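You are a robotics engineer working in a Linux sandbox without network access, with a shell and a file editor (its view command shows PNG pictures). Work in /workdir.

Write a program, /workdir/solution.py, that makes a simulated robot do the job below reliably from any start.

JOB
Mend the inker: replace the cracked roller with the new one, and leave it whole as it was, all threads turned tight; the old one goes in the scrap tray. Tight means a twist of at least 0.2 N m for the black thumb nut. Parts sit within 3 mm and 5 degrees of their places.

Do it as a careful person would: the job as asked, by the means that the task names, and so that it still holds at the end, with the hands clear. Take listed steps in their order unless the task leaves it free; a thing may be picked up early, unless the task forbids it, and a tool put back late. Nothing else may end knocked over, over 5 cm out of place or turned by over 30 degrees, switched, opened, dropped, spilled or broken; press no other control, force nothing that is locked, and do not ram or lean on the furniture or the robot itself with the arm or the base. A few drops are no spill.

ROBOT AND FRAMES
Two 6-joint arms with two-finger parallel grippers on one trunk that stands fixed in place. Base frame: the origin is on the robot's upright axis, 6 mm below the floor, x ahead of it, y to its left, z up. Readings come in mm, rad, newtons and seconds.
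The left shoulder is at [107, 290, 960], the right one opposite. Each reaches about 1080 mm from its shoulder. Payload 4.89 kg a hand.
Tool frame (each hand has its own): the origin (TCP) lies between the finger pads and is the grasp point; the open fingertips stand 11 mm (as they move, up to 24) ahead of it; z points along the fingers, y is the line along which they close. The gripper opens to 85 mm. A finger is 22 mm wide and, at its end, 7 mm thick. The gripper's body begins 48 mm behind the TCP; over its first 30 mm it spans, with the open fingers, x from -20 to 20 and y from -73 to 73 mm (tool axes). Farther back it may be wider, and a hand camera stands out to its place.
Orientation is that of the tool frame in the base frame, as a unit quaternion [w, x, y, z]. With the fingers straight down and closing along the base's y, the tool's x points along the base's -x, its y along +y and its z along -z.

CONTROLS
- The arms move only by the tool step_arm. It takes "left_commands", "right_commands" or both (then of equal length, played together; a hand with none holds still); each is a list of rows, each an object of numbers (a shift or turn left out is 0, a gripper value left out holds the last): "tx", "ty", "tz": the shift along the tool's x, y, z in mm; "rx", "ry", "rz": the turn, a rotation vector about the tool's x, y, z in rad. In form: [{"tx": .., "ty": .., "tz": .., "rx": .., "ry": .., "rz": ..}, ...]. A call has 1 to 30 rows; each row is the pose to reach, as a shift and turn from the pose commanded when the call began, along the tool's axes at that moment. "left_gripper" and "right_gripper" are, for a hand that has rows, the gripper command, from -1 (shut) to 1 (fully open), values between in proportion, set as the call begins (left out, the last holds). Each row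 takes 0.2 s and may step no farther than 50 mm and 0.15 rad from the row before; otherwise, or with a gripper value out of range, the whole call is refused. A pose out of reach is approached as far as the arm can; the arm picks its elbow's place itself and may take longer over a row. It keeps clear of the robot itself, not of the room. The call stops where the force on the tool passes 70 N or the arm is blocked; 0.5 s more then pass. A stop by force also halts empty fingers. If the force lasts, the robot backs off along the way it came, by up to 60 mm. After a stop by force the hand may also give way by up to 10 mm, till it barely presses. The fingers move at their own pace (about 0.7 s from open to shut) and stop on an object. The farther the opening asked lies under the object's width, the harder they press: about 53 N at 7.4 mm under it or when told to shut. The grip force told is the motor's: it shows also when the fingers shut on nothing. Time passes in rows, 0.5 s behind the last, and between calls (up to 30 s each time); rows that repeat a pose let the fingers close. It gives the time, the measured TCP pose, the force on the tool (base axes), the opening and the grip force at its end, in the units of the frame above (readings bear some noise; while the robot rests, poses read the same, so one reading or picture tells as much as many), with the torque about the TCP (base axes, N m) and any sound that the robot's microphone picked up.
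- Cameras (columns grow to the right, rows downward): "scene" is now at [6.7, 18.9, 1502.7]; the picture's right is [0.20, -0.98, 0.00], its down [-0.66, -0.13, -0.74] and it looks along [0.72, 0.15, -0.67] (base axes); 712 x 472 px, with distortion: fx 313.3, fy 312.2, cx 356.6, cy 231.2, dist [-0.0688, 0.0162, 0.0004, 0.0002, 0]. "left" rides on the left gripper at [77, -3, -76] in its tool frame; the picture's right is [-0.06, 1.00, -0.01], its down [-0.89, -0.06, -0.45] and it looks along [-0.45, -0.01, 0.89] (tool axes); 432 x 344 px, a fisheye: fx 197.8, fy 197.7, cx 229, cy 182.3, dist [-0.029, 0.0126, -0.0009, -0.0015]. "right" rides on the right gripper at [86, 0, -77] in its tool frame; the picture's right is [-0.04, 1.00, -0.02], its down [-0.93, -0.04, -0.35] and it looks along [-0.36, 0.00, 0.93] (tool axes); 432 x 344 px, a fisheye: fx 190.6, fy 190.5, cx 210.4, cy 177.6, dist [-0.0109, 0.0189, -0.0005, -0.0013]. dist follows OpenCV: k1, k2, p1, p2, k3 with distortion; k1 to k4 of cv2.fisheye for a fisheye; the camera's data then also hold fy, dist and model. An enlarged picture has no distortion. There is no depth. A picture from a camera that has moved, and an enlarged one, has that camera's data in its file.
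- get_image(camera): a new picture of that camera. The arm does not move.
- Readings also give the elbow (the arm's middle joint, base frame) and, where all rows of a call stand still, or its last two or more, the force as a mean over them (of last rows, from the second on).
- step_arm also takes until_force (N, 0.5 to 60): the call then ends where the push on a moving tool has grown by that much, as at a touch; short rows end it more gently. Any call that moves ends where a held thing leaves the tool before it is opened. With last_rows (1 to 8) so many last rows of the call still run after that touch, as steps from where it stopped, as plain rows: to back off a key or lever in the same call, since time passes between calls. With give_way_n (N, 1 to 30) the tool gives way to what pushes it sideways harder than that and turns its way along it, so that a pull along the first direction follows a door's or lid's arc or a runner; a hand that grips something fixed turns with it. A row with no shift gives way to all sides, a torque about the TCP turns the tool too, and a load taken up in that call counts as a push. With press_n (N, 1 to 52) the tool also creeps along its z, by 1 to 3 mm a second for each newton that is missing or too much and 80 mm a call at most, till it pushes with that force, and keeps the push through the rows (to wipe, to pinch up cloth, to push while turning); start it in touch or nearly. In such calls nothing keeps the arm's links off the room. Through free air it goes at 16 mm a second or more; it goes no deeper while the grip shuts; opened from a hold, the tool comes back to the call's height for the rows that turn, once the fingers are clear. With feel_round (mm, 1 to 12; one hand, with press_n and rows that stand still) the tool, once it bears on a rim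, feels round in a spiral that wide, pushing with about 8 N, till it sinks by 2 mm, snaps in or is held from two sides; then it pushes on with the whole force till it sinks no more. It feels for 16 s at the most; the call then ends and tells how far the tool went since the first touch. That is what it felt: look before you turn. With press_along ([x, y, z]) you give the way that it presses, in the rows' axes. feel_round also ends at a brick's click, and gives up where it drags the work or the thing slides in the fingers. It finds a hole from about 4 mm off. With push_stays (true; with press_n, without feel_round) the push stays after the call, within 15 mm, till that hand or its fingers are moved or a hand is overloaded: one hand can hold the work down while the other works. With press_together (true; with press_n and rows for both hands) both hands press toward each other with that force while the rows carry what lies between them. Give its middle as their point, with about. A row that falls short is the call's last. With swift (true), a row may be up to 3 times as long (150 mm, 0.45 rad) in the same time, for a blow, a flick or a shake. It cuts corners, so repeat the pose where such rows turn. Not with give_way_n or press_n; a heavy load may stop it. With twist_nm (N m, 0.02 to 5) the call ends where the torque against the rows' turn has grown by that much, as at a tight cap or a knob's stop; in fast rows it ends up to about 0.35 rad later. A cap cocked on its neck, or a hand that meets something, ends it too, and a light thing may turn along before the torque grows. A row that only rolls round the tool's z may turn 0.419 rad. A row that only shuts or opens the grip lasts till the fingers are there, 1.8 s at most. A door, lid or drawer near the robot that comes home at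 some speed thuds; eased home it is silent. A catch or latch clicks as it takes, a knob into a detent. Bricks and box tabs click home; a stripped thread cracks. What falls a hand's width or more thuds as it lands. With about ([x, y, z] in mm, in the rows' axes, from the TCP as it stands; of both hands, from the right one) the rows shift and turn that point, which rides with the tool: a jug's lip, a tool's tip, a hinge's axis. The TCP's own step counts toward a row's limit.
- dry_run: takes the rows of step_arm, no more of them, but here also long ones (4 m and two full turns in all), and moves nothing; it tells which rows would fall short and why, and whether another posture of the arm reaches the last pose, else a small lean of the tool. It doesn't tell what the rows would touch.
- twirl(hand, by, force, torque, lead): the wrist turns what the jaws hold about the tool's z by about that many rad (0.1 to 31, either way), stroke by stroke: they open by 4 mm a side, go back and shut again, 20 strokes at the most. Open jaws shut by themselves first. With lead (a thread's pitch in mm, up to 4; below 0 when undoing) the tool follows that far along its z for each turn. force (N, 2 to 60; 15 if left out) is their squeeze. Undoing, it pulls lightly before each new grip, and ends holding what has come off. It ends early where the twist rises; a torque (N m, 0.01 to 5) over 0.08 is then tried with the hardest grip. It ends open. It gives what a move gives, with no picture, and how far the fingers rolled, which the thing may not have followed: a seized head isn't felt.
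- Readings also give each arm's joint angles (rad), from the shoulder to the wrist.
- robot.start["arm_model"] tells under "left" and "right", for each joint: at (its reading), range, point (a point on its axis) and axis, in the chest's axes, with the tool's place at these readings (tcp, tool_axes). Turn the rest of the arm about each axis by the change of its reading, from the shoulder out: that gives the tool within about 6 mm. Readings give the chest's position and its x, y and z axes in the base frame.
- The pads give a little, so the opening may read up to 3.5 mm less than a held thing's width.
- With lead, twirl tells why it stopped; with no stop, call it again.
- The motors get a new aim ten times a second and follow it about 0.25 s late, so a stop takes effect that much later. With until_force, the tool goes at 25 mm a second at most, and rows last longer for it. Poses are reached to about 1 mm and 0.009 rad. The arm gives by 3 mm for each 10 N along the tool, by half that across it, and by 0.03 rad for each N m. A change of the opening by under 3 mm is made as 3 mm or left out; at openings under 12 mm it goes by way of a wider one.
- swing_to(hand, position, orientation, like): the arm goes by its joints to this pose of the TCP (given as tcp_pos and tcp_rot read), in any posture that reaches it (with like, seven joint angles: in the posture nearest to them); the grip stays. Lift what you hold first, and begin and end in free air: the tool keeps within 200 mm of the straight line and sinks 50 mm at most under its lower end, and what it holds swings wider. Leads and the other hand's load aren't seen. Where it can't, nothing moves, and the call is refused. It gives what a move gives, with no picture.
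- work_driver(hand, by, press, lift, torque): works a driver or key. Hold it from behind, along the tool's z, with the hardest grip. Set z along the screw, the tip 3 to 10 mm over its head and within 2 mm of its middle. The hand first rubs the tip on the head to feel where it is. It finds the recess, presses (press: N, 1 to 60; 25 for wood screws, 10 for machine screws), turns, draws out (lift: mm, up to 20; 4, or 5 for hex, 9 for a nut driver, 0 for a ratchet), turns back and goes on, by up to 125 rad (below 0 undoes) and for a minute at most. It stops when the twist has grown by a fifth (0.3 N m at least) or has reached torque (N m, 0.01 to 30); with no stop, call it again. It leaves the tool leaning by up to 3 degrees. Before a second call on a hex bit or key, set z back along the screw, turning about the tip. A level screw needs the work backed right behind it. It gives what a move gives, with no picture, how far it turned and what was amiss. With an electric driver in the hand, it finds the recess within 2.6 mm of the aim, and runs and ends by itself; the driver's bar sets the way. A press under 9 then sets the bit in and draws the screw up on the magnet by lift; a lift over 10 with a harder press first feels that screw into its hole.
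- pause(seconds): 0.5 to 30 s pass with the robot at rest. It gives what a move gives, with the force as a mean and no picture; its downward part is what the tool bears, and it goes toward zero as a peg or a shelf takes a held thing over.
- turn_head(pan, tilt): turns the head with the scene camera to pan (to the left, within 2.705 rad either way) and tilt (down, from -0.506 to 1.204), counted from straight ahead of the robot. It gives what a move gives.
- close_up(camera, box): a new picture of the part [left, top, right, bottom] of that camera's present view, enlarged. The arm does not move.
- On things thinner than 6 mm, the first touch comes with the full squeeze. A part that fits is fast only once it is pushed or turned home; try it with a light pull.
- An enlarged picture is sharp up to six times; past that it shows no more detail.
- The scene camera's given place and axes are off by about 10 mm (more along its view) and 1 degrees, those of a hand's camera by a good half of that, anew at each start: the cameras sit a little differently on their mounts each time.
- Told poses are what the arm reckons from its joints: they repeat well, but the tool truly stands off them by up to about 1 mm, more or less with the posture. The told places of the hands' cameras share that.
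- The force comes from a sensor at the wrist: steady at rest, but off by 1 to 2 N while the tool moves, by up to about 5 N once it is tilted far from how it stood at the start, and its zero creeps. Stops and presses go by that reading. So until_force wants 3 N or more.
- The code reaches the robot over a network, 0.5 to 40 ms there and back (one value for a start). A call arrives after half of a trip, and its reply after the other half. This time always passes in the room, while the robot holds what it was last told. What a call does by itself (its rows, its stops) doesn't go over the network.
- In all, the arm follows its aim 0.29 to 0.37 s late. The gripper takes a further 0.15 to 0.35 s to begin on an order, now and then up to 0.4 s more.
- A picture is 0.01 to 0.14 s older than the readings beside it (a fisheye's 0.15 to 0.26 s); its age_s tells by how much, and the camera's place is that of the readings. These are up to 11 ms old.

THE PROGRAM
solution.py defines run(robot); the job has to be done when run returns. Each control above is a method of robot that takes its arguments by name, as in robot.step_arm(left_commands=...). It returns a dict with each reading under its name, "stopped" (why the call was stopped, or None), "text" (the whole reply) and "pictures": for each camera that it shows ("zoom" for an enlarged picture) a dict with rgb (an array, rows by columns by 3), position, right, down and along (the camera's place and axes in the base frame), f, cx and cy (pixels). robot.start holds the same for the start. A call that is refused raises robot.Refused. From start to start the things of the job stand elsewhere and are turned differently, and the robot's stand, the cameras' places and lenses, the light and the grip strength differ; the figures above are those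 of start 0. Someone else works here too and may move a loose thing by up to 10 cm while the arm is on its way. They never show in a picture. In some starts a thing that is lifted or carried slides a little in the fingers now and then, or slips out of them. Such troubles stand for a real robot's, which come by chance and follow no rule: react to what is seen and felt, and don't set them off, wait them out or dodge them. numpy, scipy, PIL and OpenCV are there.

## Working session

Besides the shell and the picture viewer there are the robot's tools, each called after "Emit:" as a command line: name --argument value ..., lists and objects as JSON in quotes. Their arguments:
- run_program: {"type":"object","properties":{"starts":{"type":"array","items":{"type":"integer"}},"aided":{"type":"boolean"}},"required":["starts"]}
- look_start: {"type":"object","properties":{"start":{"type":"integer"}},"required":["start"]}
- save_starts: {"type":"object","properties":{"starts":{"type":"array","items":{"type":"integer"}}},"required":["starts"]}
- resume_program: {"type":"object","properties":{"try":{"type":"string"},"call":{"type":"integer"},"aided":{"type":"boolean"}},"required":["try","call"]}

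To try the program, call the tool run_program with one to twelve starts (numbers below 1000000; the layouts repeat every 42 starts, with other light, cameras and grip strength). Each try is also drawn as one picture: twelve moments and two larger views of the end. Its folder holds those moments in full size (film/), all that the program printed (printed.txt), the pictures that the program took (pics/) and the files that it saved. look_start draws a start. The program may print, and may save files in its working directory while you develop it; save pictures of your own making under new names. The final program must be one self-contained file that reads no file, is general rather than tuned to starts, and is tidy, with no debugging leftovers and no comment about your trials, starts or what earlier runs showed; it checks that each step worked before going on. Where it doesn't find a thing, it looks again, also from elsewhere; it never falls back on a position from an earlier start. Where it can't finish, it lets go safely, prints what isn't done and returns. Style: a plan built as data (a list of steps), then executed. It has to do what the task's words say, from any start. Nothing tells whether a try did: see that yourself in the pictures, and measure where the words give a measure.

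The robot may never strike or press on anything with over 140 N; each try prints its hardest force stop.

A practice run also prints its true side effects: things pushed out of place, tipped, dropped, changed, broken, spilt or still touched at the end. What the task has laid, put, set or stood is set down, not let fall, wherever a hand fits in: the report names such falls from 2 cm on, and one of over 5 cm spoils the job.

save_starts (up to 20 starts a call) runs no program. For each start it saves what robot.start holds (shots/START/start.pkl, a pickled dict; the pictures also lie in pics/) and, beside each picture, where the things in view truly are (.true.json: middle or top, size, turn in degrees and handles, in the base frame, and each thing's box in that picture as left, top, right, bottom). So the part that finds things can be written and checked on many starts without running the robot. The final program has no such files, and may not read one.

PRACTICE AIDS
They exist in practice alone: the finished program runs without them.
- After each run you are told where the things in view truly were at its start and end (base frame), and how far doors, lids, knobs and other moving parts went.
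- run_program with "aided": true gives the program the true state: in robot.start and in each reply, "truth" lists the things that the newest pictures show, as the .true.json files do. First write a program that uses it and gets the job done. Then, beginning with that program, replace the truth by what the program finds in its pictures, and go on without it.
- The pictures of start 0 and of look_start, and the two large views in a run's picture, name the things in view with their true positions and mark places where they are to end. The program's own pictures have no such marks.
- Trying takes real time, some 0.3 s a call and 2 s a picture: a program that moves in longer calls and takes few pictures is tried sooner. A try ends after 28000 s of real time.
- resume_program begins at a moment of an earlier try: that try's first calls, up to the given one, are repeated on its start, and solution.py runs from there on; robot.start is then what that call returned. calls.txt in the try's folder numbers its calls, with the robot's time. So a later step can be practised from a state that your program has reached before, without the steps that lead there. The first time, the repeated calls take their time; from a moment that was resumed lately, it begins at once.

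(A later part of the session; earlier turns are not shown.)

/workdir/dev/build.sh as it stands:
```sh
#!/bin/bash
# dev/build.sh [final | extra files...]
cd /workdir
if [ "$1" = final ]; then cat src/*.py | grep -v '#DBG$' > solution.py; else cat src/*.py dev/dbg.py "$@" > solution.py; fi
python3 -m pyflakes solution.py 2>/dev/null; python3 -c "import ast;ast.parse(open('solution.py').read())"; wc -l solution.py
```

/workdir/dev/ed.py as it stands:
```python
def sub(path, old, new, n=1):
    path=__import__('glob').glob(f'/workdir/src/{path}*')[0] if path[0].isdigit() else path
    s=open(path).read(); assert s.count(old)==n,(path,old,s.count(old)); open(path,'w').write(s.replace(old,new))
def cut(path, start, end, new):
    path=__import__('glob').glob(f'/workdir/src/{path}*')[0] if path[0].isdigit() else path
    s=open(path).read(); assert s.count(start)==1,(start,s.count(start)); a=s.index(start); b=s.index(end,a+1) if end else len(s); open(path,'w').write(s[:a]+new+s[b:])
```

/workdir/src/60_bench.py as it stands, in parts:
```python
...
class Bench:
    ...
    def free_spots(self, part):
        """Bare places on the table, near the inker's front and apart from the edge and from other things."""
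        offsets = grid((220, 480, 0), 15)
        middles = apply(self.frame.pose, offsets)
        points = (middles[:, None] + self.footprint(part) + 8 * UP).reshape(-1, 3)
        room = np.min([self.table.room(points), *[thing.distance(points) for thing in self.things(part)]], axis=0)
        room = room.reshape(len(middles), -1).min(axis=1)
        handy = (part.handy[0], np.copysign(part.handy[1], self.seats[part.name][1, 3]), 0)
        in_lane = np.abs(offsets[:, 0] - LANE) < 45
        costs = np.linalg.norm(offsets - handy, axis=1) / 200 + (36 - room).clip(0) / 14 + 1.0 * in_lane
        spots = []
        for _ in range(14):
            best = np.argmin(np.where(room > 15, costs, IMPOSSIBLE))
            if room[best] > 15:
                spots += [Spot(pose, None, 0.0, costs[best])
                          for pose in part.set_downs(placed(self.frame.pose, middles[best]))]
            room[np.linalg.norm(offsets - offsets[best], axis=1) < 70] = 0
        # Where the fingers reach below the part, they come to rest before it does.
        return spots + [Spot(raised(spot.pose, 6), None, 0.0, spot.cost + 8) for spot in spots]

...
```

```bash
cd /workdir && cat src/50_parts.py; cat dev/plan2.py | head -80
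```

```text
# ---------------------------------------------------------------- the loose parts

# A place for a part: its pose there, the thing that holds it, how far it has to rise to come free,
# and what speaks against that place.
Spot = namedtuple("Spot", "pose holder depth cost", defaults=[0.0])
LANE = -132.0  # where parts are carried along the inker's front


class Part(Placed):
    """A loose part.

    half is half its width in the fingers, foot how far it reaches below its origin, and lie how far
    it is overturned about its y. A stray part lies where no hand has put it; a cramped one can only be
    reached by a makeshift grasp, which will do to set it aside. Each kind of part also tells:
    spins: the turns that leave its shape alike;
    lies, yaws: the ways in which it can rest (degrees);
    leans, makeshifts: the hand's slants about the closing line (degrees), each with an offset from the middle;
    loose, gripped, astray: the spreads of a fit at rest, in the hand and anywhere else;
    sure: the certainty from which a fit leaves no doubt;
    exits: ways out of the inker, each a cost and its stops as shifts (x, y outward) from over the seat;
    handy: where it is best set aside (x, y outward).
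    """

    spins, sides = [np.eye(4)], both(np.pi / 2)
    lies, yaws = (0,), np.arange(-90, 90, 4)
    leans = [(0, 0), (-7, 0), (7, 0), (-14, 0), (14, 0), (-22, 0), (22, 0), (30, 0)]
    makeshifts = list(product((0, *both(15), *both(30), *both(45)), (0, *both(25), *both(45))))
    exits = [(0.0, (-110, 0)), (0.2, (LANE, 0)), *[(0.3, (-120, y)) for y in both(70)],
             *[(0.4, (LANE, 0), (LANE, y)) for y in (*both(220), *both(300))], *[(1.0, (-60, y)) for y in both(190)]]
    handy = (-110, 0)

    def __init__(self, name, body, half, foot, pose, scale):
        super().__init__(body, pose, scale)
        self.name, self.half, self.foot = name, half * scale, foot * scale
        self.spot, self.lie = Spot(pose, None, 0.0), 0.0
        self.tight = self.stray = self.cramped = False

    @property
    def gape(self):
        return 2 * self.half + (9 if self.cramped else 16)

    def adjust(self, change):
        self.pose = self.pose @ turn(y=-self.lie) @ nudge(change) @ turn(y=self.lie)

    def settle(self, pose):
        """Take note that the part rests at this pose."""
        self.pose = pose

    def grasp(self, side, lean, off, depth):
        """The tool's pose in the part's frame, with the fingertips this far below the part's origin."""
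        ahead = (depth - 11 * abs(np.sin(lean))) / np.cos(lean)
        return turn(z=side) @ DOWN @ shift(x=off) @ turn(y=lean) @ shift(z=ahead - fingertip(2 * self.half))

    def grasps(self, leans=None, depths=None):
        """Pairs of what speaks against a grasp and that grasp."""
        leans = leans or (self.makeshifts if self.cramped else self.leans)
        depths = depths or (self.depths if self.cramped else self.depths[:-1])
        return [(8 * np.radians(lean) ** 2 + abs(off) / 40 + 0.08 * (depths[0] - depth),
                 turn(y=-self.lie) @ self.grasp(side, np.radians(lean), off, depth))
                for side in self.sides for lean, off in leans for depth in depths]

    def approach(self, tool):
        """The tool's poses on its way to this grasp: over the part, right before it and round it."""
        near = tool @ shift(*20 * unit(tool[2, :3] * [1, 0, 1]))
        return raised(near, 18 + self.half), near, tool

    def fills(self, arm):
        """Whether the fingers are shut on something as wide as this part."""
        return arm.squeeze > 5 and -4 < arm.opening - 2 * self.half < 2.5

    def extent(self, pose, margin=0.0):
        """The corners of a box round the part at this pose."""
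        corners = self.scale * self.body.corners
        return apply(pose, block(*zip(corners.min(axis=0) - margin, corners.max(axis=0) + margin)))

    def rests(self, ground, lie, yaws):
        """The part's poses when it rests that way on the origin of ground."""
        lie = turn(y=np.radians(lie))
        lie = raised(lie, -self.scale * apply(lie, self.body.corners)[:, 2].min())
        return [ground @ turn(z=np.radians(yaw)) @ lie for yaw in yaws]

    def set_downs(self, ground):
        """The poses in which a hand may leave the part there."""
        return self.rests(ground, 0, [0])

    def hull_points(self):
        low, high = self.scale * self.body.corners.min(axis=0), self.scale * self.body.corners.max(axis=0)
        return block((low[0], high[0]), np.linspace(low[1], high[1], 9), (low[2], high[2]))


class Roller(Part):
    spins = [turn(y=a) for a in np.radians(np.arange(-48, 49, 4))]
    leans = Part.leans + [(15, 20), (20, 28), (25, 36)]
    depths, free_at = (15, 11, 5), FRAME_TOP + BEARING
    loose = (3, 3, 1.5, 0.01, 0, 0.03, 0)
    gripped = (0.5, 3, 3, 0.05, 0, 0.005, 0)
    astray = (6, 6, 6, 0.1, 0, 0.1, 0)

    def __init__(self, name, radius, pose, scale):
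        super().__init__(name, roller_body(radius), radius, radius, pose, scale)
        self.sure = 0.45 if name == "cracked roller" else 0.6  # worn grey rubber shows faint edges


class Bridge(Part):
    """An overturned bridge is righted by passing it from hand to hand, each taking it off its middle."""

    lies = (0, 64, -64, 90, -90, 180)
    handy = (-175, 0)  # there it also stops a dropped roller
    depths, free_at, sure = (10, 6, 1), STUD_TOP + BRIDGE_HALF, 0.68
    loose = (3, 3, 1, 0.005, 0.01, 0.03, 0)
    gripped = (0.5, 3, 3, 0.05, 0.01, 0.005, 0)
    astray = (6, 6, 6, 0.1, 0.1, 0.1, 0)

    def __init__(self, name, pose, scale):
        super().__init__(name, bridge_body(), BRIDGE_WIDTH / 2, BRIDGE_FOOT, pose, scale)

    def settle(self, pose):
        quarters = round(np.arctan2(-pose[2, 0], pose[2, 2]) / (np.pi / 2))
        self.pose, self.lie = pose, quarters * np.pi / 2
        self.half = self.scale * (BRIDGE_HALF if quarters % 2 else BRIDGE_WIDTH / 2)

    def grasps(self, leans=None, depths=None):
        if not self.lie:
            return super().grasps(leans, depths)
        slants, depth = ((0, 15, -15), 8) if abs(self.lie) < 2 else ((30, -30), self.scale * BRIDGE_HALF - 1.3)
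        return super().grasps(list(product(slants, both(28))), (depth, depth - 1.5))


class Nut(Part):
    """An overturned nut is righted by a quarter turn at a time, in a slanting hand."""

    spins = [turn(z=a) for a in np.radians(np.arange(-180, 180, 10))]
    lies, yaws = (0, 37, 90, 180), np.arange(-180, 180, 20)
    sides, leans = (0.0,), [(0, 0), (-8, 0), (-14, 0)]
    makeshifts = [(lean, lean / 7 + off) for lean in (0, *both(12), *both(22), *both(32), *both(45), -58)
                  for off in (0, *both(5))]
    exits, handy = [(0.0, (0, 60)), (0.0, (0, 95)), (0.2, (0, 120)), (0.7, (-30, 60)), (1.5, (-110, 0))], (-60, 170)
    free_at = STUD_TOP + NUT_HALF
    loose = (3, 3, 0.7, 0, 0, 0.1, 0)
    gripped = (3, 0.5, 2, 0.01, 0.04, 0, 0)
    astray = (5, 5, 5, 0.1, 0.1, 0.1, 0)

    def __init__(self, name, pose, scale):
        super().__init__(name, nut_body(), 13.6, NUT_HALF, pose, scale)
        self.depths = (self.foot - 2.5, 1.0)
        self.thread = 0.0  # the angle for which it is known to run on its stud

    def settle(self, pose):
        x, y, z = pose[2, :3]
        self.lie = 0.0 if z > 0.94 else np.arccos(max(z, -1.0))
        self.spins, self.sides = (Nut.spins, Nut.sides) if abs(z) > 0.94 else (Part.spins, (0.0, np.pi))
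        self.pose = pose if abs(z) > 0.94 else pose @ turn(z=np.arctan2(-y, -x))

    @property
    def sure(self):
        return 0.46 if self.lie else 0.55  # black on black, the hub shows faint edges

    @property
    def next_lie(self):
        return self.lie if self.cramped else np.pi / 2 if self.lie > 1.8 else 0.0

    def approach(self, tool):
        near = tool @ shift(z=-20)
        return raised(near, 18 + self.half), near, tool

    def grasps(self, leans=None, depths=None):
        if self.cramped or not self.lie:
            return super().grasps(leans, depths)
        ends = self.rests(np.eye(4), np.degrees(self.lie), [0])[0], self.set_downs(np.eye(4))[0]
        tips, grasps = hand_points(2 * self.half)[0], []
        for slant, side, off in product((0, *both(0.17)), (0, np.pi), (0, *both(4), *both(8))):
            grasp = shift(z=2.4) @ turn(y=slant - (self.lie + self.next_lie) / 2) @ turn(z=side) @ DOWN @ shift(x=off)
            ahead = min((apply(end @ grasp, tips)[:, 2].min() - 1.7) / -(end @ grasp)[2, 2] for end in ends)
            cover = ahead + fingertip(2 * self.half)
            if cover > 0.5:
                grasps.append((abs(off) / 8 + abs(8 - cover) / 4, grasp @ shift(z=ahead)))
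        return grasps

    def set_downs(self, ground):
        if self.lie:
            return self.rests(raised(ground, 2), np.degrees(self.next_lie), range(90, 271, 45))
        return super().set_downs(ground)
exec(open('/workdir/dev/lib.py').read())
def debug(*a): pass
from multiprocessing import Pool
_s=open('/workdir/dev/t11.py').read(); import re; exec(_s[_s.index('def load'):_s.index('def one')])
best=pickle.load(open('/tmp/rackviews.pkl','rb'))
for r in glob.glob('runs/02[346-9]*')+glob.glob('runs/03*'): best[int(r.split('start')[1])]=(r,18)
def one(s):
    r,n=best[s]; v=load_view(r+'/v%03d.pkl'%n); b=load_state(r+'/s00.pkl'); v.mount.pose=b.mounts['scene'].pose
    x=load(r); b.table.carve(x[1],b.things(),b.rack,b.tray) if x else 0; h0=b.table.heights[0].clip(0).sum(); b.check_rack(v); out=[f'{s}'+('*' if b.table.heights[0].clip(0).sum()!=h0 else '')]
    for a in b.arms.values(): a.aim=a.pose=b.home(a)
    for name,place in PLAN:
        part=b.parts[name]; cost,arm,grasp,spin=choose_way(b,part,place)
        if arm is None: out.append('NONE'); break
        for a in b.arms.values():
            if a is not arm: a.aim=a.pose=b.home(a)
        tool=part.pose@spin@grasp
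        c1,_=b.route(arm,arm.within_reach(part.approach(tool)[0]),part.gape)
        arm.aim=arm.within_reach(raised(tool,part.spot.depth+18 if part.spot.holder else 32)); hold=inverse(grasp)
        c,spot,spin=choose_spin(b,arm,part,grasp,b.spots(part,place),roll=arm.posture(arm.aim)[1])
        tool=spot.pose@spin@grasp
        t0=__import__('time').time(); c2,st=b.route(arm,arm.within_reach(raised(tool,spot.depth+20)),2*part.half,part,hold)
        V=os.environ.get('V')
        if V: out.append('\n'+name+' %.1fs '%(__import__('time').time()-t0)+str([(inverse(b.frame.pose)@p)[:3,3].round().astype(int).tolist() for p in [arm.aim]+st]).replace(' ',''))
        P=np.array([(inverse(b.frame.pose)@p)[:3,3] for p in [arm.aim]+st]); risk=np.linalg.norm(np.diff(P[:,:2],axis=0),axis=1)@np.maximum(P[1:,2],P[:-1,2])**2/3e6
        if risk>5: out.append(f'R{risk:.0f}:')
        part.spot=spot; part.settle(spot.pose); arm.aim=arm.within_reach(part.approach(tool)[0])
        out.append(f'{arm.name[0]}{cost:.0f}'+(f'/{max(c1,c2):.0f}' if max(c1,c2)>4 else '')+(str((inverse(b.frame.pose)@spot.pose)[:2,3].round()) if s==34 and place=='aside' else ''))
    return ' '.join(out)
if __name__=='__main__':
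    S=[int(a) for a in sys.argv[1:]] or sorted(best)
    with Pool(6) as p:
        for l in p.imap(one,S): print(l)
```

```bash
cd /workdir && cp -r src src_bak27 && cat > /tmp/e.py <<'EOF'
exec(open('/workdir/dev/ed.py').read())
sub('60','''        in_lane = np.abs(offsets[:, 0] - LANE) < 45
        costs = np.linalg.norm(offsets - handy, axis=1) / 200 + (36 - room).clip(0) / 14 + 1.0 * in_lane
''','''        in_the_way = (np.abs(offsets[:, 0] - LANE) < 45) | (isinstance(part, Nut) & (np.abs(offsets[:, 1]) < 130))
        costs = np.linalg.norm(offsets - handy, axis=1) / 200 + (36 - room).clip(0) / 14 + 1.0 * in_the_way
''')
EOF
python3 /tmp/e.py; awk 'length>120 && !/#DBG$/' src/*.py; dev/build.sh; time OMP_NUM_THREADS=1 python3 dev/plan2.py 2>&1 | cut -c1-200 | head -90
```

```text
2182 solution.py
Still running in the background as job /tmp/bash_jobs.1000/5a8223e6d303 (pid 10157).
```

```bash
cat /tmp/bash_jobs.1000/5a8223e6d303/stdout | tail -5; nproc; top -bn1 | head -15; ls /workdir/runs | wc -l
```

```text
2182 solution.py
2
top - 20:10:27 up 10:26,  0 users,  load average: 6.06, 5.84, 4.25
Tasks: 99 total, 7 running, 92 sleep, 0 d-sleep, 0 stopped, 0 zombie
%Cpu(s): 97.6 us,  2.4 sy,  0.0 ni,  0.0 id,  0.0 wa,  0.0 hi,  0.0 si,  0.0 st 
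MiB Mem :   3983.7 total,    273.9 free,   3776.3 used,    114.9 buff/cache     
MiB Swap:      0.0 total,      0.0 free,      0.0 used.    207.4 avail Mem 

  PID USER      PR  NI    VIRT    RES    SHR S  %CPU  %MEM     TIME+ COMMAND
10171 agent     20   0  939304 630912  10128 R  34.1  15.5   5:04.88 python3.13
10172 agent     20   0  903272 595456  10232 R  34.1  14.6   5:04.84 python3.13
10173 agent     20   0  930908 622556  10184 R  34.1  15.3   5:05.29 python3.13
10174 agent     20   0  903728 596748  11068 R  34.1  14.6   5:05.53 python3.13
10176 agent     20   0  875592 567712  10184 R  34.1  13.9   5:04.68 python3.13
10175 agent     20   0 1014752 706712  11040 R  29.2  17.3   5:04.91 python3.13
    1 root      10 -10   66460  13964   9992 S   0.0   0.3   2:52.99 process_a+
    2 root      20   0       0      0      0 S   0.0   0.0   0:00.01 kthreadd
130
```

```bash
kill -- -$(cat /tmp/bash_jobs.1000/5a8223e6d303/pid); cd /workdir && dev/build.sh final && grep -n -i -E 'debug|DBG|truth|open\(|pickle|Spy|_CALLS' solution.py | head; sed -n 1,30p solution.py
```

```text
2059 solution.py
"""Mend the inker: replace its cracked roller with the new one.

The robot first surveys the bench by fitting edge models of the inker and the rack to its pictures, and maps
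what else stands there. Then it works through PLAN (at the end of this file), one part and one place a step.
Each part is looked at before it is gripped, in the hand and after it is let go; it is seated by touch, and
the thumb nuts are turned till the wrist feels a firm twist. A part that was moved or has slipped is looked
for and taken again.
"""
from collections import namedtuple
from contextlib import suppress
from copy import copy
from functools import lru_cache
from itertools import product

import cv2
import numpy as np
from scipy import ndimage
from scipy.spatial import ConvexHull, KDTree
from scipy.spatial.transform import Rotation

HANDS = ("left", "right")
SIDE = {"left": 1.0, "right": -1.0}
UP = np.array([0.0, 0.0, 1.0])
PIXEL_OFFSET = 0.5
IMPOSSIBLE = 1e4


class Trouble(Exception):
    """A step did not work."""
```

Emit:
run_program --starts '[130,131,132,133,134,135,136,137,138,139,140,141]'

```text
start 130: the program ran to its end; ended at 1045 s after 508 calls; force stops 0; side effects: none; picture: runs/028_start130/film.png
truly, at the start (base frame, mm): cream rider roller middle [834.0, 14.0, 893.0], turned -92.0 degrees; copper roller middle [834.0, 14.0, 860.0], turned -92.0 degrees; new roller middle [817.0, -286.0, 780.0], turned -92.0 degrees; aluminium bridge middle [834.0, 14.0, 912.0], turned -92.0 degrees; black thumb nut middle [837.0, 106.0, 930.0], turned -92.0 degrees; black thumb nut middle [831.0, -78.0, 930.0], turned -92.0 degrees; cracked roller middle [834.0, 14.0, 819.0], turned -92.0 degrees; scrap tray inside top [894.0, 320.0, 746.0], turned -90.0 degrees; spray bottle middle [740.0, 556.0, 878.0], turned -107.0 degrees
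truly, at the end (base frame, mm): cream rider roller middle [833.0, 15.0, 892.0], turned -92.0 degrees; copper roller middle [835.0, 13.0, 860.0], turned -92.0 degrees; new roller middle [833.0, 14.0, 819.0], turned -92.0 degrees; aluminium bridge middle [833.0, 14.0, 912.0], turned -92.0 degrees; black thumb nut middle [837.0, 106.0, 930.0], turned -161.0 degrees; black thumb nut middle [831.0, -78.0, 930.0], turned 101.0 degrees; cracked roller middle [892.0, 320.0, 769.0], turned -92.0 degrees; scrap tray inside top [894.0, 320.0, 746.0], turned -90.0 degrees
Mishap: the right arm stopped in row 6 (right hand): the held thing left the tool; the commanded pose is now the measured one.
Mishap: the right nut does not go down.
The inker is mended.

start 131: the program ran to its end; ended at 863 s after 422 calls; force stops 0; side effects: none; picture: runs/028_start131/film.png
truly, at the start (base frame, mm): cream rider roller middle [811.0, -10.0, 881.0], turned -104.0 degrees; copper roller middle [811.0, -10.0, 848.0], turned -104.0 degrees; new roller middle [724.0, -297.0, 769.0], turned -104.0 degrees; aluminium bridge middle [811.0, -10.0, 900.0], turned -104.0 degrees; black thumb nut middle [832.0, 78.0, 918.0], turned -104.0 degrees; black thumb nut middle [789.0, -98.0, 918.0], turned -104.0 degrees; cracked roller middle [811.0, -10.0, 808.0], turned -104.0 degrees; scrap tray inside top [916.0, 283.0, 737.0], turned -113.0 degrees
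truly, at the end (base frame, mm): cream rider roller middle [811.0, -9.0, 880.0], turned -104.0 degrees; copper roller middle [810.0, -9.0, 848.0], turned -104.0 degrees; new roller middle [811.0, -9.0, 808.0], turned -104.0 degrees; aluminium bridge middle [811.0, -9.0, 900.0], turned -104.0 degrees; black thumb nut middle [832.0, 78.0, 918.0], turned 151.0 degrees; black thumb nut middle [789.0, -98.0, 918.0], turned 126.0 degrees; cracked roller middle [916.0, 283.0, 759.0], turned -113.0 degrees; scrap tray inside top [916.0, 283.0, 737.0], turned -113.0 degrees
The inker is mended.

start 132: the program ran to its end; ended at 933 s after 462 calls; force stops 0; side effects: none; picture: runs/028_start132/film.png
truly, at the start (base frame, mm): cream rider roller middle [785.0, -17.0, 873.0], turned -92.0 degrees; copper roller middle [785.0, -17.0, 842.0], turned -92.0 degrees; new roller middle [763.0, -316.0, 766.0], turned -92.0 degrees; aluminium bridge middle [785.0, -17.0, 891.0], turned -92.0 degrees; black thumb nut middle [788.0, 70.0, 908.0], turned -92.0 degrees; black thumb nut middle [782.0, -104.0, 908.0], turned -92.0 degrees; cracked roller middle [785.0, -17.0, 803.0], turned -92.0 degrees; scrap tray inside top [837.0, 302.0, 736.0], turned -82.0 degrees; scrap tray middle [837.0, 302.0, 753.0], turned -82.0 degrees
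truly, at the end (base frame, mm): cream rider roller middle [786.0, -16.0, 873.0], turned -92.0 degrees; copper roller middle [785.0, -16.0, 842.0], turned -92.0 degrees; new roller middle [785.0, -17.0, 803.0], turned -92.0 degrees; aluminium bridge middle [785.0, -17.0, 891.0], turned -92.0 degrees; black thumb nut middle [788.0, 70.0, 908.0], turned 60.0 degrees; black thumb nut middle [782.0, -104.0, 908.0], turned 55.0 degrees; cracked roller middle [836.0, 301.0, 757.0], turned -82.0 degrees; scrap tray inside top [837.0, 302.0, 736.0], turned -82.0 degrees
The inker is mended.

start 133: the program ran to its end; ended at 971 s after 479 calls; force stops 0; side effects: none; picture: runs/028_start133/film.png
truly, at the start (base frame, mm): cream rider roller middle [804.0, 14.0, 887.0], turned -90.0 degrees; copper roller middle [804.0, 14.0, 856.0], turned -90.0 degrees; new roller middle [795.0, -286.0, 781.0], turned -90.0 degrees; aluminium bridge middle [804.0, 14.0, 906.0], turned -90.0 degrees; black thumb nut middle [804.0, 100.0, 923.0], turned -90.0 degrees; black thumb nut middle [805.0, -72.0, 923.0], turned -90.0 degrees; cracked roller middle [804.0, 14.0, 818.0], turned -90.0 degrees; scrap tray inside top [818.0, 321.0, 751.0], turned -82.0 degrees
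truly, at the end (base frame, mm): cream rider roller middle [804.0, 14.0, 887.0], turned -89.0 degrees; copper roller middle [804.0, 13.0, 856.0], turned -89.0 degrees; new roller middle [805.0, 13.0, 818.0], turned -89.0 degrees; aluminium bridge middle [805.0, 14.0, 906.0], turned -89.0 degrees; black thumb nut middle [804.0, 100.0, 923.0], turned -65.0 degrees; black thumb nut middle [805.0, -72.0, 923.0], turned -68.0 degrees; cracked roller middle [823.0, 322.0, 772.0], turned -82.0 degrees; scrap tray inside top [818.0, 321.0, 751.0], turned -82.0 degrees
The inker is mended.

start 134: the program ran to its end; ended at 950 s after 469 calls; force stops 0; side effects: none; picture: runs/028_start134/film.png
truly, at the start (base frame, mm): cream rider roller middle [785.0, -72.0, 898.0], turned -96.0 degrees; copper roller middle [785.0, -72.0, 864.0], turned -96.0 degrees; new roller middle [741.0, -369.0, 779.0], turned -96.0 degrees; aluminium bridge middle [785.0, -72.0, 919.0], turned -96.0 degrees; black thumb nut middle [796.0, 24.0, 938.0], turned -96.0 degrees; black thumb nut middle [774.0, -168.0, 938.0], turned -96.0 degrees; cracked roller middle [785.0, -72.0, 821.0], turned -96.0 degrees; scrap tray inside top [842.0, 232.0, 745.0], turned -111.0 degrees
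truly, at the end (base frame, mm): cream rider roller middle [784.0, -72.0, 898.0], turned -96.0 degrees; copper roller middle [786.0, -72.0, 864.0], turned -96.0 degrees; new roller middle [784.0, -71.0, 821.0], turned -96.0 degrees; aluminium bridge middle [785.0, -72.0, 919.0], turned -97.0 degrees; black thumb nut middle [796.0, 24.0, 938.0], turned -1.0 degrees; black thumb nut middle [774.0, -168.0, 938.0], turned 57.0 degrees; cracked roller middle [840.0, 233.0, 768.0], turned -111.0 degrees; scrap tray inside top [843.0, 232.0, 745.0], turned -111.0 degrees
The inker is mended.

start 135: the program ran to its end; ended at 865 s after 432 calls; force stops 0; side effects: none; picture: runs/028_start135/film.png
truly, at the start (base frame, mm): cream rider roller middle [799.0, 28.0, 878.0], turned -103.0 degrees; copper roller middle [799.0, 28.0, 847.0], turned -103.0 degrees; new roller middle [719.0, -262.0, 770.0], turned -103.0 degrees; aluminium bridge middle [799.0, 28.0, 897.0], turned -103.0 degrees; black thumb nut middle [820.0, 114.0, 915.0], turned -103.0 degrees; black thumb nut middle [779.0, -58.0, 915.0], turned -103.0 degrees; cracked roller middle [799.0, 28.0, 808.0], turned -103.0 degrees; scrap tray inside top [884.0, 316.0, 739.0], turned -97.0 degrees; vacuum flask middle [704.0, 375.0, 867.0], turned -163.0 degrees
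truly, at the end (base frame, mm): cream rider roller middle [800.0, 27.0, 878.0], turned -103.0 degrees; copper roller middle [800.0, 27.0, 847.0], turned -103.0 degrees; new roller middle [799.0, 28.0, 808.0], turned -103.0 degrees; aluminium bridge middle [799.0, 28.0, 897.0], turned -103.0 degrees; black thumb nut middle [820.0, 114.0, 915.0], turned 41.0 degrees; black thumb nut middle [779.0, -58.0, 915.0], turned 109.0 degrees; cracked roller middle [889.0, 319.0, 760.0], turned -96.0 degrees; scrap tray inside top [884.0, 316.0, 739.0], turned -96.0 degrees
The inker is mended.

start 136: the program ran to its end; ended at 1006 s after 502 calls; force stops 0; side effects: none; picture: runs/028_start136/film.png
truly, at the start (base frame, mm): cream rider roller middle [784.0, -6.0, 884.0], turned -90.0 degrees; copper roller middle [784.0, -6.0, 853.0], turned -90.0 degrees; new roller middle [767.0, -306.0, 778.0], turned -90.0 degrees; aluminium bridge middle [784.0, -6.0, 902.0], turned -90.0 degrees; black thumb nut middle [785.0, 80.0, 919.0], turned -90.0 degrees; black thumb nut middle [784.0, -92.0, 919.0], turned -90.0 degrees; cracked roller middle [784.0, -6.0, 815.0], turned -90.0 degrees; scrap tray inside top [801.0, 307.0, 748.0], turned -103.0 degrees; scrap tray middle [801.0, 307.0, 762.0], turned -103.0 degrees
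truly, at the end (base frame, mm): cream rider roller middle [783.0, -5.0, 884.0], turned -90.0 degrees; copper roller middle [784.0, -7.0, 853.0], turned -90.0 degrees; new roller middle [784.0, -6.0, 815.0], turned -91.0 degrees; aluminium bridge middle [784.0, -6.0, 902.0], turned -91.0 degrees; black thumb nut middle [785.0, 80.0, 919.0], turned -11.0 degrees; black thumb nut middle [784.0, -92.0, 919.0], turned -30.0 degrees; cracked roller middle [802.0, 308.0, 768.0], turned -102.0 degrees; scrap tray inside top [801.0, 307.0, 748.0], turned -103.0 degrees
Mishap: the right arm stopped in row 13 (right hand): the held thing left the tool; the commanded pose is now the measured one.
Mishap: the right arm stopped in row 6 (right hand): the held thing left the tool; the commanded pose is now the measured one.
The inker is mended.

start 137: the program ran to its end; ended at 614 s after 252 calls; force stops 0; side effects: iu nut0 on the floor; picture: runs/028_start137/film.png
truly, at the start (base frame, mm): cream rider roller middle [805.0, -168.0, 887.0], turned -102.0 degrees; copper roller middle [805.0, -168.0, 855.0], turned -102.0 degrees; new roller middle [729.0, -458.0, 776.0], turned -102.0 degrees; aluminium bridge middle [805.0, -168.0, 906.0], turned -102.0 degrees; black thumb nut middle [824.0, -80.0, 924.0], turned -102.0 degrees; black thumb nut middle [787.0, -256.0, 924.0], turned -102.0 degrees; cracked roller middle [805.0, -168.0, 815.0], turned -102.0 degrees; scrap tray inside top [886.0, 124.0, 745.0], turned -99.0 degrees
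truly, at the end (base frame, mm): cream rider roller middle [805.0, -168.0, 887.0], turned -102.0 degrees; copper roller middle [805.0, -168.0, 855.0], turned -102.0 degrees; new roller middle [729.0, -458.0, 776.0], turned -102.0 degrees; aluminium bridge middle [805.0, -168.0, 906.0], turned -102.0 degrees; black thumb nut middle [787.0, -256.0, 924.0], turned -102.0 degrees; cracked roller middle [805.0, -168.0, 815.0], turned -102.0 degrees; scrap tray inside top [886.0, 124.0, 745.0], turned -99.0 degrees
Mishap: the right arm stopped in row 17 (right hand): the held thing left the tool; the commanded pose is now the measured one.
Mishap: no hand has room to move the left nut.
Mishap: the left nut is not to be found.
Mishap: the left nut is not to be found.
Mishap: the left nut is not to be found.
Mishap: no hand has room to move the left nut.
Mishap: no hand has room to move the left nut.
Mishap: the left nut is not to be found.
Stopped: the left nut could not be moved. Not done: left nut to aside; right nut to aside; bridge to aside; cream roller to aside; copper roller to aside; cracked roller to tray; new roller to inker; copper roller to inker; cream roller to inker; bridge to inker; left nut to inker; right nut to inker

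start 138: the program ran to its end; ended at 1112 s after 519 calls; force stops 0; side effects: none; picture: runs/028_start138/film.png
truly, at the start (base frame, mm): cream rider roller middle [806.0, 9.0, 883.0], turned -102.0 degrees; copper roller middle [806.0, 9.0, 851.0], turned -102.0 degrees; new roller middle [731.0, -282.0, 770.0], turned -102.0 degrees; aluminium bridge middle [806.0, 9.0, 903.0], turned -102.0 degrees; black thumb nut middle [825.0, 99.0, 921.0], turned -102.0 degrees; black thumb nut middle [787.0, -81.0, 921.0], turned -102.0 degrees; cracked roller middle [806.0, 9.0, 810.0], turned -102.0 degrees; scrap tray inside top [904.0, 285.0, 738.0], turned -96.0 degrees
truly, at the end (base frame, mm): cream rider roller middle [806.0, 10.0, 883.0], turned -102.0 degrees; copper roller middle [806.0, 10.0, 850.0], turned -102.0 degrees; new roller middle [806.0, 10.0, 810.0], turned -102.0 degrees; aluminium bridge middle [806.0, 10.0, 903.0], turned -102.0 degrees; black thumb nut middle [825.0, 99.0, 921.0], turned 39.0 degrees; black thumb nut middle [787.0, -81.0, 921.0], turned 80.0 degrees; cracked roller middle [904.0, 286.0, 760.0], turned -96.0 degrees; scrap tray inside top [904.0, 285.0, 738.0], turned -96.0 degrees
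Mishap: the left arm stopped in row 12 (left hand): the held thing left the tool; the commanded pose is now the measured one.
Mishap: the left arm stopped in row 12 (left hand): the held thing left the tool; the commanded pose is now the measured one.
Mishap: the right arm stopped in row 5 (right hand): the held thing left the tool; the commanded pose is now the measured one.
The inker is mended.

start 139: the program ran to its end; ended at 955 s after 449 calls; force stops 0; side effects: none; picture: runs/028_start139/film.png
truly, at the start (base frame, mm): cream rider roller middle [769.0, 161.0, 881.0], turned -81.0 degrees; copper roller middle [769.0, 161.0, 849.0], turned -81.0 degrees; new roller middle [808.0, -136.0, 770.0], turned -81.0 degrees; aluminium bridge middle [769.0, 161.0, 900.0], turned -81.0 degrees; black thumb nut middle [754.0, 251.0, 918.0], turned -81.0 degrees; black thumb nut middle [784.0, 72.0, 918.0], turned -81.0 degrees; cracked roller middle [769.0, 161.0, 809.0], turned -81.0 degrees; scrap tray inside top [763.0, 472.0, 737.0], turned -84.0 degrees
truly, at the end (base frame, mm): cream rider roller middle [768.0, 161.0, 881.0], turned -81.0 degrees; copper roller middle [769.0, 161.0, 849.0], turned -81.0 degrees; new roller middle [770.0, 161.0, 808.0], turned -81.0 degrees; aluminium bridge middle [769.0, 161.0, 900.0], turned -81.0 degrees; black thumb nut middle [754.0, 251.0, 918.0], turned -135.0 degrees; black thumb nut middle [784.0, 72.0, 918.0], turned 159.0 degrees; cracked roller middle [761.0, 472.0, 759.0], turned -84.0 degrees; scrap tray inside top [763.0, 472.0, 737.0], turned -84.0 degrees
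Mishap: the fingers missed the right nut.
The inker is mended.

start 140: the program ran to its end; ended at 1031 s after 506 calls; force stops 0; side effects: none; picture: runs/028_start140/film.png
truly, at the start (base frame, mm): cream rider roller middle [768.0, 141.0, 893.0], turned -78.0 degrees; copper roller middle [768.0, 141.0, 861.0], turned -78.0 degrees; new roller middle [818.0, -155.0, 784.0], turned -78.0 degrees; aluminium bridge middle [768.0, 141.0, 912.0], turned -78.0 degrees; black thumb nut middle [749.0, 228.0, 930.0], turned -78.0 degrees; black thumb nut middle [787.0, 54.0, 930.0], turned -78.0 degrees; cracked roller middle [768.0, 141.0, 822.0], turned -78.0 degrees; scrap tray inside top [735.0, 469.0, 752.0], turned -74.0 degrees; tall can with yellow ink middle [533.0, 457.0, 824.0], turned 158.0 degrees
truly, at the end (base frame, mm): cream rider roller middle [769.0, 140.0, 893.0], turned -78.0 degrees; copper roller middle [767.0, 140.0, 861.0], turned -78.0 degrees; new roller middle [768.0, 140.0, 822.0], turned -78.0 degrees; aluminium bridge middle [768.0, 141.0, 912.0], turned -78.0 degrees; black thumb nut middle [749.0, 228.0, 930.0], turned 61.0 degrees; black thumb nut middle [787.0, 54.0, 930.0], turned -30.0 degrees; cracked roller middle [735.0, 467.0, 774.0], turned -75.0 degrees; scrap tray inside top [735.0, 469.0, 752.0], turned -74.0 degrees; tall can with yellow ink middle [533.0, 457.0, 824.0], turned 158.0 degrees
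Mishap: the left arm stopped in row 10 (left hand): the held thing left the tool; the commanded pose is now the measured one.
The inker is mended.

start 141: the program ran to its end; ended at 901 s after 437 calls; force stops 0; side effects: none; picture: runs/028_start141/film.png
truly, at the start (base frame, mm): cream rider roller middle [800.0, 30.0, 880.0], turned -95.0 degrees; copper roller middle [800.0, 30.0, 850.0], turned -95.0 degrees; new roller middle [757.0, -267.0, 775.0], turned -95.0 degrees; aluminium bridge middle [800.0, 30.0, 898.0], turned -95.0 degrees; black thumb nut middle [808.0, 115.0, 915.0], turned -95.0 degrees; black thumb nut middle [792.0, -55.0, 915.0], turned -95.0 degrees; cracked roller middle [800.0, 30.0, 812.0], turned -95.0 degrees; scrap tray inside top [847.0, 311.0, 745.0], turned -84.0 degrees
truly, at the end (base frame, mm): cream rider roller middle [801.0, 30.0, 880.0], turned -95.0 degrees; copper roller middle [801.0, 30.0, 849.0], turned -95.0 degrees; new roller middle [800.0, 30.0, 812.0], turned -95.0 degrees; aluminium bridge middle [800.0, 29.0, 898.0], turned -95.0 degrees; black thumb nut middle [808.0, 115.0, 915.0], turned 100.0 degrees; black thumb nut middle [792.0, -55.0, 915.0], turned 100.0 degrees; cracked roller middle [845.0, 311.0, 766.0], turned -85.0 degrees; scrap tray inside top [847.0, 311.0, 745.0], turned -84.0 degrees
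The inker is mended.
```

View /workdir/runs/028_start137/film.png

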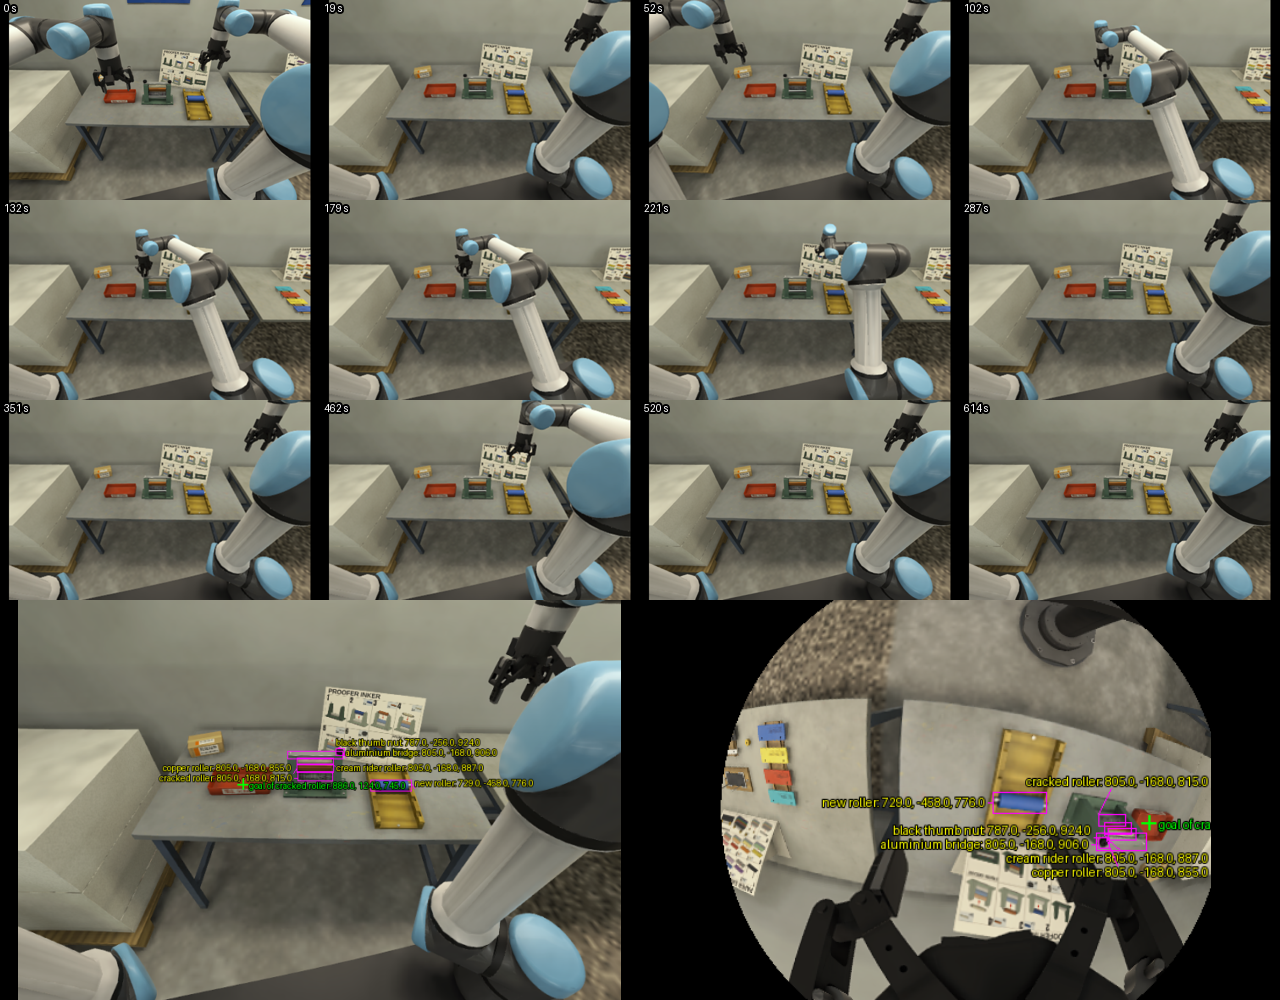

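```bash
cd /workdir && cp solution.py solution_028.py.txt && cp -r src src_bak28 && ls runs/028_start137 && grep -n -i "left the tool" runs/028_start137/calls.txt | cut -c1-300; sed -n 55,90p runs/028_start137/calls.txt | cut -c1-220
```

```text
calls.txt
film
film.png
pics
printed.txt
solution.py
55 102.0 s step_arm
56 103.0 s pause
57 103.1 s close_up
58 106.5 s step_arm
59 108.8 s step_arm
60 111.1 s step_arm
61 112.4 s step_arm
62 113.3 s step_arm
63 118.4 s step_arm
64 119.7 s step_arm
65 123.4 s step_arm
66 124.7 s step_arm
67 125.6 s step_arm
68 130.3 s step_arm
69 131.7 s step_arm
70 135.5 s step_arm
71 136.8 s step_arm
72 137.7 s step_arm
73 142.4 s step_arm
74 143.9 s step_arm
75 147.6 s step_arm
76 148.9 s step_arm
77 149.8 s step_arm
78 154.6 s step_arm
79 155.9 s step_arm
80 159.6 s step_arm
81 160.9 s step_arm
82 161.8 s step_arm
83 166.5 s step_arm
84 168.0 s step_arm
85 171.7 s step_arm
86 173.0 s step_arm
87 173.9 s step_arm
88 178.6 s step_arm
89 180.2 s step_arm
90 183.9 s step_arm
```

```bash
cd /workdir && dev/build.sh && cat dev/dbg.py | head -120 && cat dev/drops.py
```

```text
2182 solution.py


import pickle as _pickle, time as _time
_T0 = _time.time()
_LOG = open('log.txt', 'w')
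np.set_printoptions(precision=2, suppress=True, linewidth=200)
def debug(*a):
    print(*a, file=_LOG, flush=True)
def debug_call(arm, rows, options):
    r = arm.reply
    extra = [l for l in r['text'].split('\n') if not l.startswith(('left', 'right', 'chest', 'head', 'time', 'stopped'))]
    debug('   ', '#%d' % _CALLS[0], r['time'], arm.name[0], len(rows), {k.replace(arm.name + '_', ''): (round(v, 2) if isinstance(v, float) else v) for k, v in options.items()}, arm.pose[:3, 3], 'err', arm.pose[:3, 3] - arm.aim[:3, 3], round(gap(arm.pose, arm.aim)[1], 3), 'F', arm.force, 'M', arm.moment, 'w', arm.opening, arm.squeeze, (arm.stopped or '').replace('the force on the tool changed by as much as was asked', 'TOUCH')[:200], extra or '')
def debug_save(name, obj):
    _pickle.dump(obj, open(name + '.pkl', 'wb'))
_N = [0]
_TRUTH = {}
def debug_look(b, camera, view):
    _N[0] += 1
    view.number = _N[0]
    arm = b.arms.get(camera)
    state = lambda t: (t.pose, t.scale)
    debug_save('v%03d' % _N[0], dict(camera=camera, rgb=view.rgb, told=view.told, focal=view.focal, centre=view.centre, model=view.model, dist=view.dist, mount=view.mount.pose,
        tool=arm and arm.pose, opening=arm and arm.opening, parts={n: state(p) for n, p in b.parts.items()}, frame=b.frame and state(b.frame), rack=b.rack and state(b.rack), tray=b.tray and (b.tray.pose, b.tray.size)))
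    debug('  view', _N[0], camera)
def debug_truth(name, point=None):
    key = {'cream roller': 'cream rider roller', 'bridge': 'aluminium bridge', 'left nut': 'black thumb nut', 'right nut': 'black thumb nut', 'tray': 'scrap tray inside'}.get(name, name)
    c = [t for t in _TRUTH.get('now', []) if t['name'] == key]
    if not c: return ''
    t = min(c, key=lambda t: 0 if point is None else np.linalg.norm(np.array(t.get('centre', t.get('top'))) - point))
    return f"truth {t.get('centre', t.get('top'))} yaw {t['yaw'] + 90} tilt {t.get('tilt')}"
_CALLS = [0]
class Spy:
    def __init__(s, robot): s._r = robot
    def __getattr__(s, n):
        a = getattr(s._r, n)
        if n in ('start', 'Refused'): return a
        def f(**k):
            _CALLS[0] += 1
            r = a(**k)
            if n in ('get_image', 'close_up'): _TRUTH['now'] = r.get('truth', [])
            return r
        return f
def debug_survey(b, overview):
    tb = b.table
    im = sample(overview.rgb, overview.project(tb.cells))[..., ::-1]
    out = [im]
    for h in tb.heights:
        hm = cv2.applyColorMap((h.clip(0) * 0.8).astype(np.uint8), cv2.COLORMAP_JET); hm[h <= 0] = 0; hm[tb.bare & (h <= 0)] = 128; out.append(hm)
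    out = np.hstack([o[::-1, ::-1] for o in out]); cv2.imwrite('map.png', out)
    debug('tray', b.tray.pose[:3, 3], np.degrees(heading(b.tray.pose)), b.tray.size)
    return out
def debug_view(view, things, others=(), tag=''):
    z = 2 if view.rgb.shape[1] < 500 else 1.5
    im = cv2.resize(np.ascontiguousarray(view.rgb[..., ::-1]), None, fx=z, fy=z, interpolation=cv2.INTER_CUBIC)
    for t, col in zip(things, [(0, 255, 255), (255, 0, 255), (0, 255, 0), (255, 255, 0)] * 3):
        l, n = outline(view, t, [*things, *others], spacing=5)
        for p in view.project(apply(t.matrix, l)): cv2.circle(im, tuple(np.round(((p + .5) * z - .5) * 16).astype(int).tolist()), 14, col, -1, cv2.LINE_AA, 4)
    cv2.putText(im, f'{view.number} {tag}', (4, 26), 0, 0.9, (0, 0, 255), 2)
    cv2.imwrite('o%03d.jpg' % view.number, im)
def debug_mask(view, change, changed):
    cv2.imwrite('c%03d.png' % view.number, np.hstack([(change * 600).clip(0, 255), changed * 255]).astype(np.uint8)[::-1, ::-1])
def debug_state(b):
    hn = lambda h: None if h is None else 'frame' if h is b.frame else 'rack' if h is b.rack else 'tray'
    return dict(mounts={n: m.pose for n, m in b.mounts.items()}, frame=(b.frame.pose, b.frame.scale), rack=b.rack.pose, tray=(b.tray.pose, b.tray.size), table=dict(b.table.__dict__),
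        parts={n: (p.pose, p.spot.pose, hn(p.spot.holder), p.spot.depth, {k: v for k, v in p.__dict__.items() if k not in ('body', 'pose', 'spot', 'half', 'foot', 'gape', 'depths')}) for n, p in b.parts.items()}, start=getattr(b, '_start', None) or {k: v for k, v in b.robot.start.items()},
        scene=b.wide['scene'].told)
def debug_restore(robot, st):
    class R: start = st['start']
    b = Bench(R); b.robot = robot; b._start = st['start']
    for a in b.arms.values():
        a.robot = robot
        if robot: a.note({**robot.start, 'stopped': None}); a.aim = a.pose
    for n, m in b.mounts.items(): m.pose = st['mounts'][n]
    b.wide['scene'].told = st['scene']
    b.furnish(Placed(None, *st['frame'])); k = b.frame.scale
    b.rack = Placed(rack_body(), st['rack'], k); b.tray = Tray(st['tray'][0], *st['tray'][1])
    b.table = Table(b.frame.pose); b.table.__dict__.update(st['table'])
    b.parts['new roller'] = Roller('new roller', 22.0, np.eye(4), k)
    for n, (pose, sp, h, d, rest) in st['parts'].items():
        b.parts[n].__dict__.update(rest); b.parts[n].pose = pose; b.parts[n].spot = Spot(sp, h and getattr(b, h), d)
    return b
_STEP = [0]
def debug_step(b, *what):
    debug('STEP', _STEP[0], *what, 'calls', _CALLS[0], 'wall', round(_time.time() - _T0), 'cpu', round(_time.process_time()))
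    debug_save('s%02d' % _STEP[0], debug_state(b)); _STEP[0] += 1
import glob,re,os,pickle,numpy as np,sys
rows=[]
for r in sorted(glob.glob('runs/0*_start*')):
    if not os.path.exists(r+'/log.txt') or not os.path.exists(r+'/s00.pkl') or r.startswith('runs/021'): continue
    try: F=pickle.load(open(r+'/s00.pkl','rb'))['frame'][0]
    except Exception as e: continue
    L=open(r+'/log.txt').read().split('\n'); step=''
    for i,l in enumerate(L):
        if l.startswith('STEP'): step=' '.join(l.split()[1:l.split().index('calls')])
        pos=None
        if l.startswith('DROP'): pos=np.array(re.search(r'\[(.*?)\]',l).group(1).split(),float); kind='test'
        elif l.startswith('    #') and 'left the tool' in l:
            p=np.array(re.search(r'\} \[(.*?)\]',l).group(1).split(),float); pos=np.linalg.inv(F)[:3]@np.r_[p,1]; kind='NAT '
        if pos is None: continue
        out='?'
        for m in L[i+1:]:
            if m.startswith('  found'):
                t=re.search(r'truth \[(.*?)\]',m); q=np.array(re.search(r'\[(.*?)\]',m).group(1).split(),float)
                out=str((np.linalg.inv(F)[:3]@np.r_[q,1]).round())+' '+m[m.find('yaw'):] ; break
            if 'not to be found' in m: out='LOST'; break
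            if m.startswith('STEP'): break
        rows.append((step.split(' ',1)[1].replace('left ','').replace('right ',''),kind,r[5:],pos.round(),out))
for x in sorted(rows,key=lambda x:(x[0],x[1])): print(*x)
```

Emit:
run_program --starts '[137]' --aided true

```text
start 137: the program ran to its end; ended at 929 s after 469 calls; force stops 0; side effects: none; picture: runs/029_start137/film.png
truly, at the start (base frame, mm): cream rider roller middle [805.0, -168.0, 887.0], turned -102.0 degrees; copper roller middle [805.0, -168.0, 855.0], turned -102.0 degrees; new roller middle [729.0, -458.0, 776.0], turned -102.0 degrees; aluminium bridge middle [805.0, -168.0, 906.0], turned -102.0 degrees; black thumb nut middle [824.0, -80.0, 924.0], turned -102.0 degrees; black thumb nut middle [787.0, -256.0, 924.0], turned -102.0 degrees; cracked roller middle [805.0, -168.0, 815.0], turned -102.0 degrees; scrap tray inside top [886.0, 124.0, 745.0], turned -99.0 degrees
truly, at the end (base frame, mm): cream rider roller middle [805.0, -167.0, 887.0], turned -102.0 degrees; copper roller middle [806.0, -168.0, 855.0], turned -102.0 degrees; new roller middle [806.0, -168.0, 815.0], turned -102.0 degrees; aluminium bridge middle [805.0, -168.0, 906.0], turned -102.0 degrees; black thumb nut middle [824.0, -80.0, 924.0], turned -73.0 degrees; black thumb nut middle [787.0, -256.0, 924.0], turned -70.0 degrees; cracked roller middle [885.0, 126.0, 767.0], turned -102.0 degrees; scrap tray inside top [886.0, 124.0, 745.0], turned -99.0 degrees
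The inker is mended.
```

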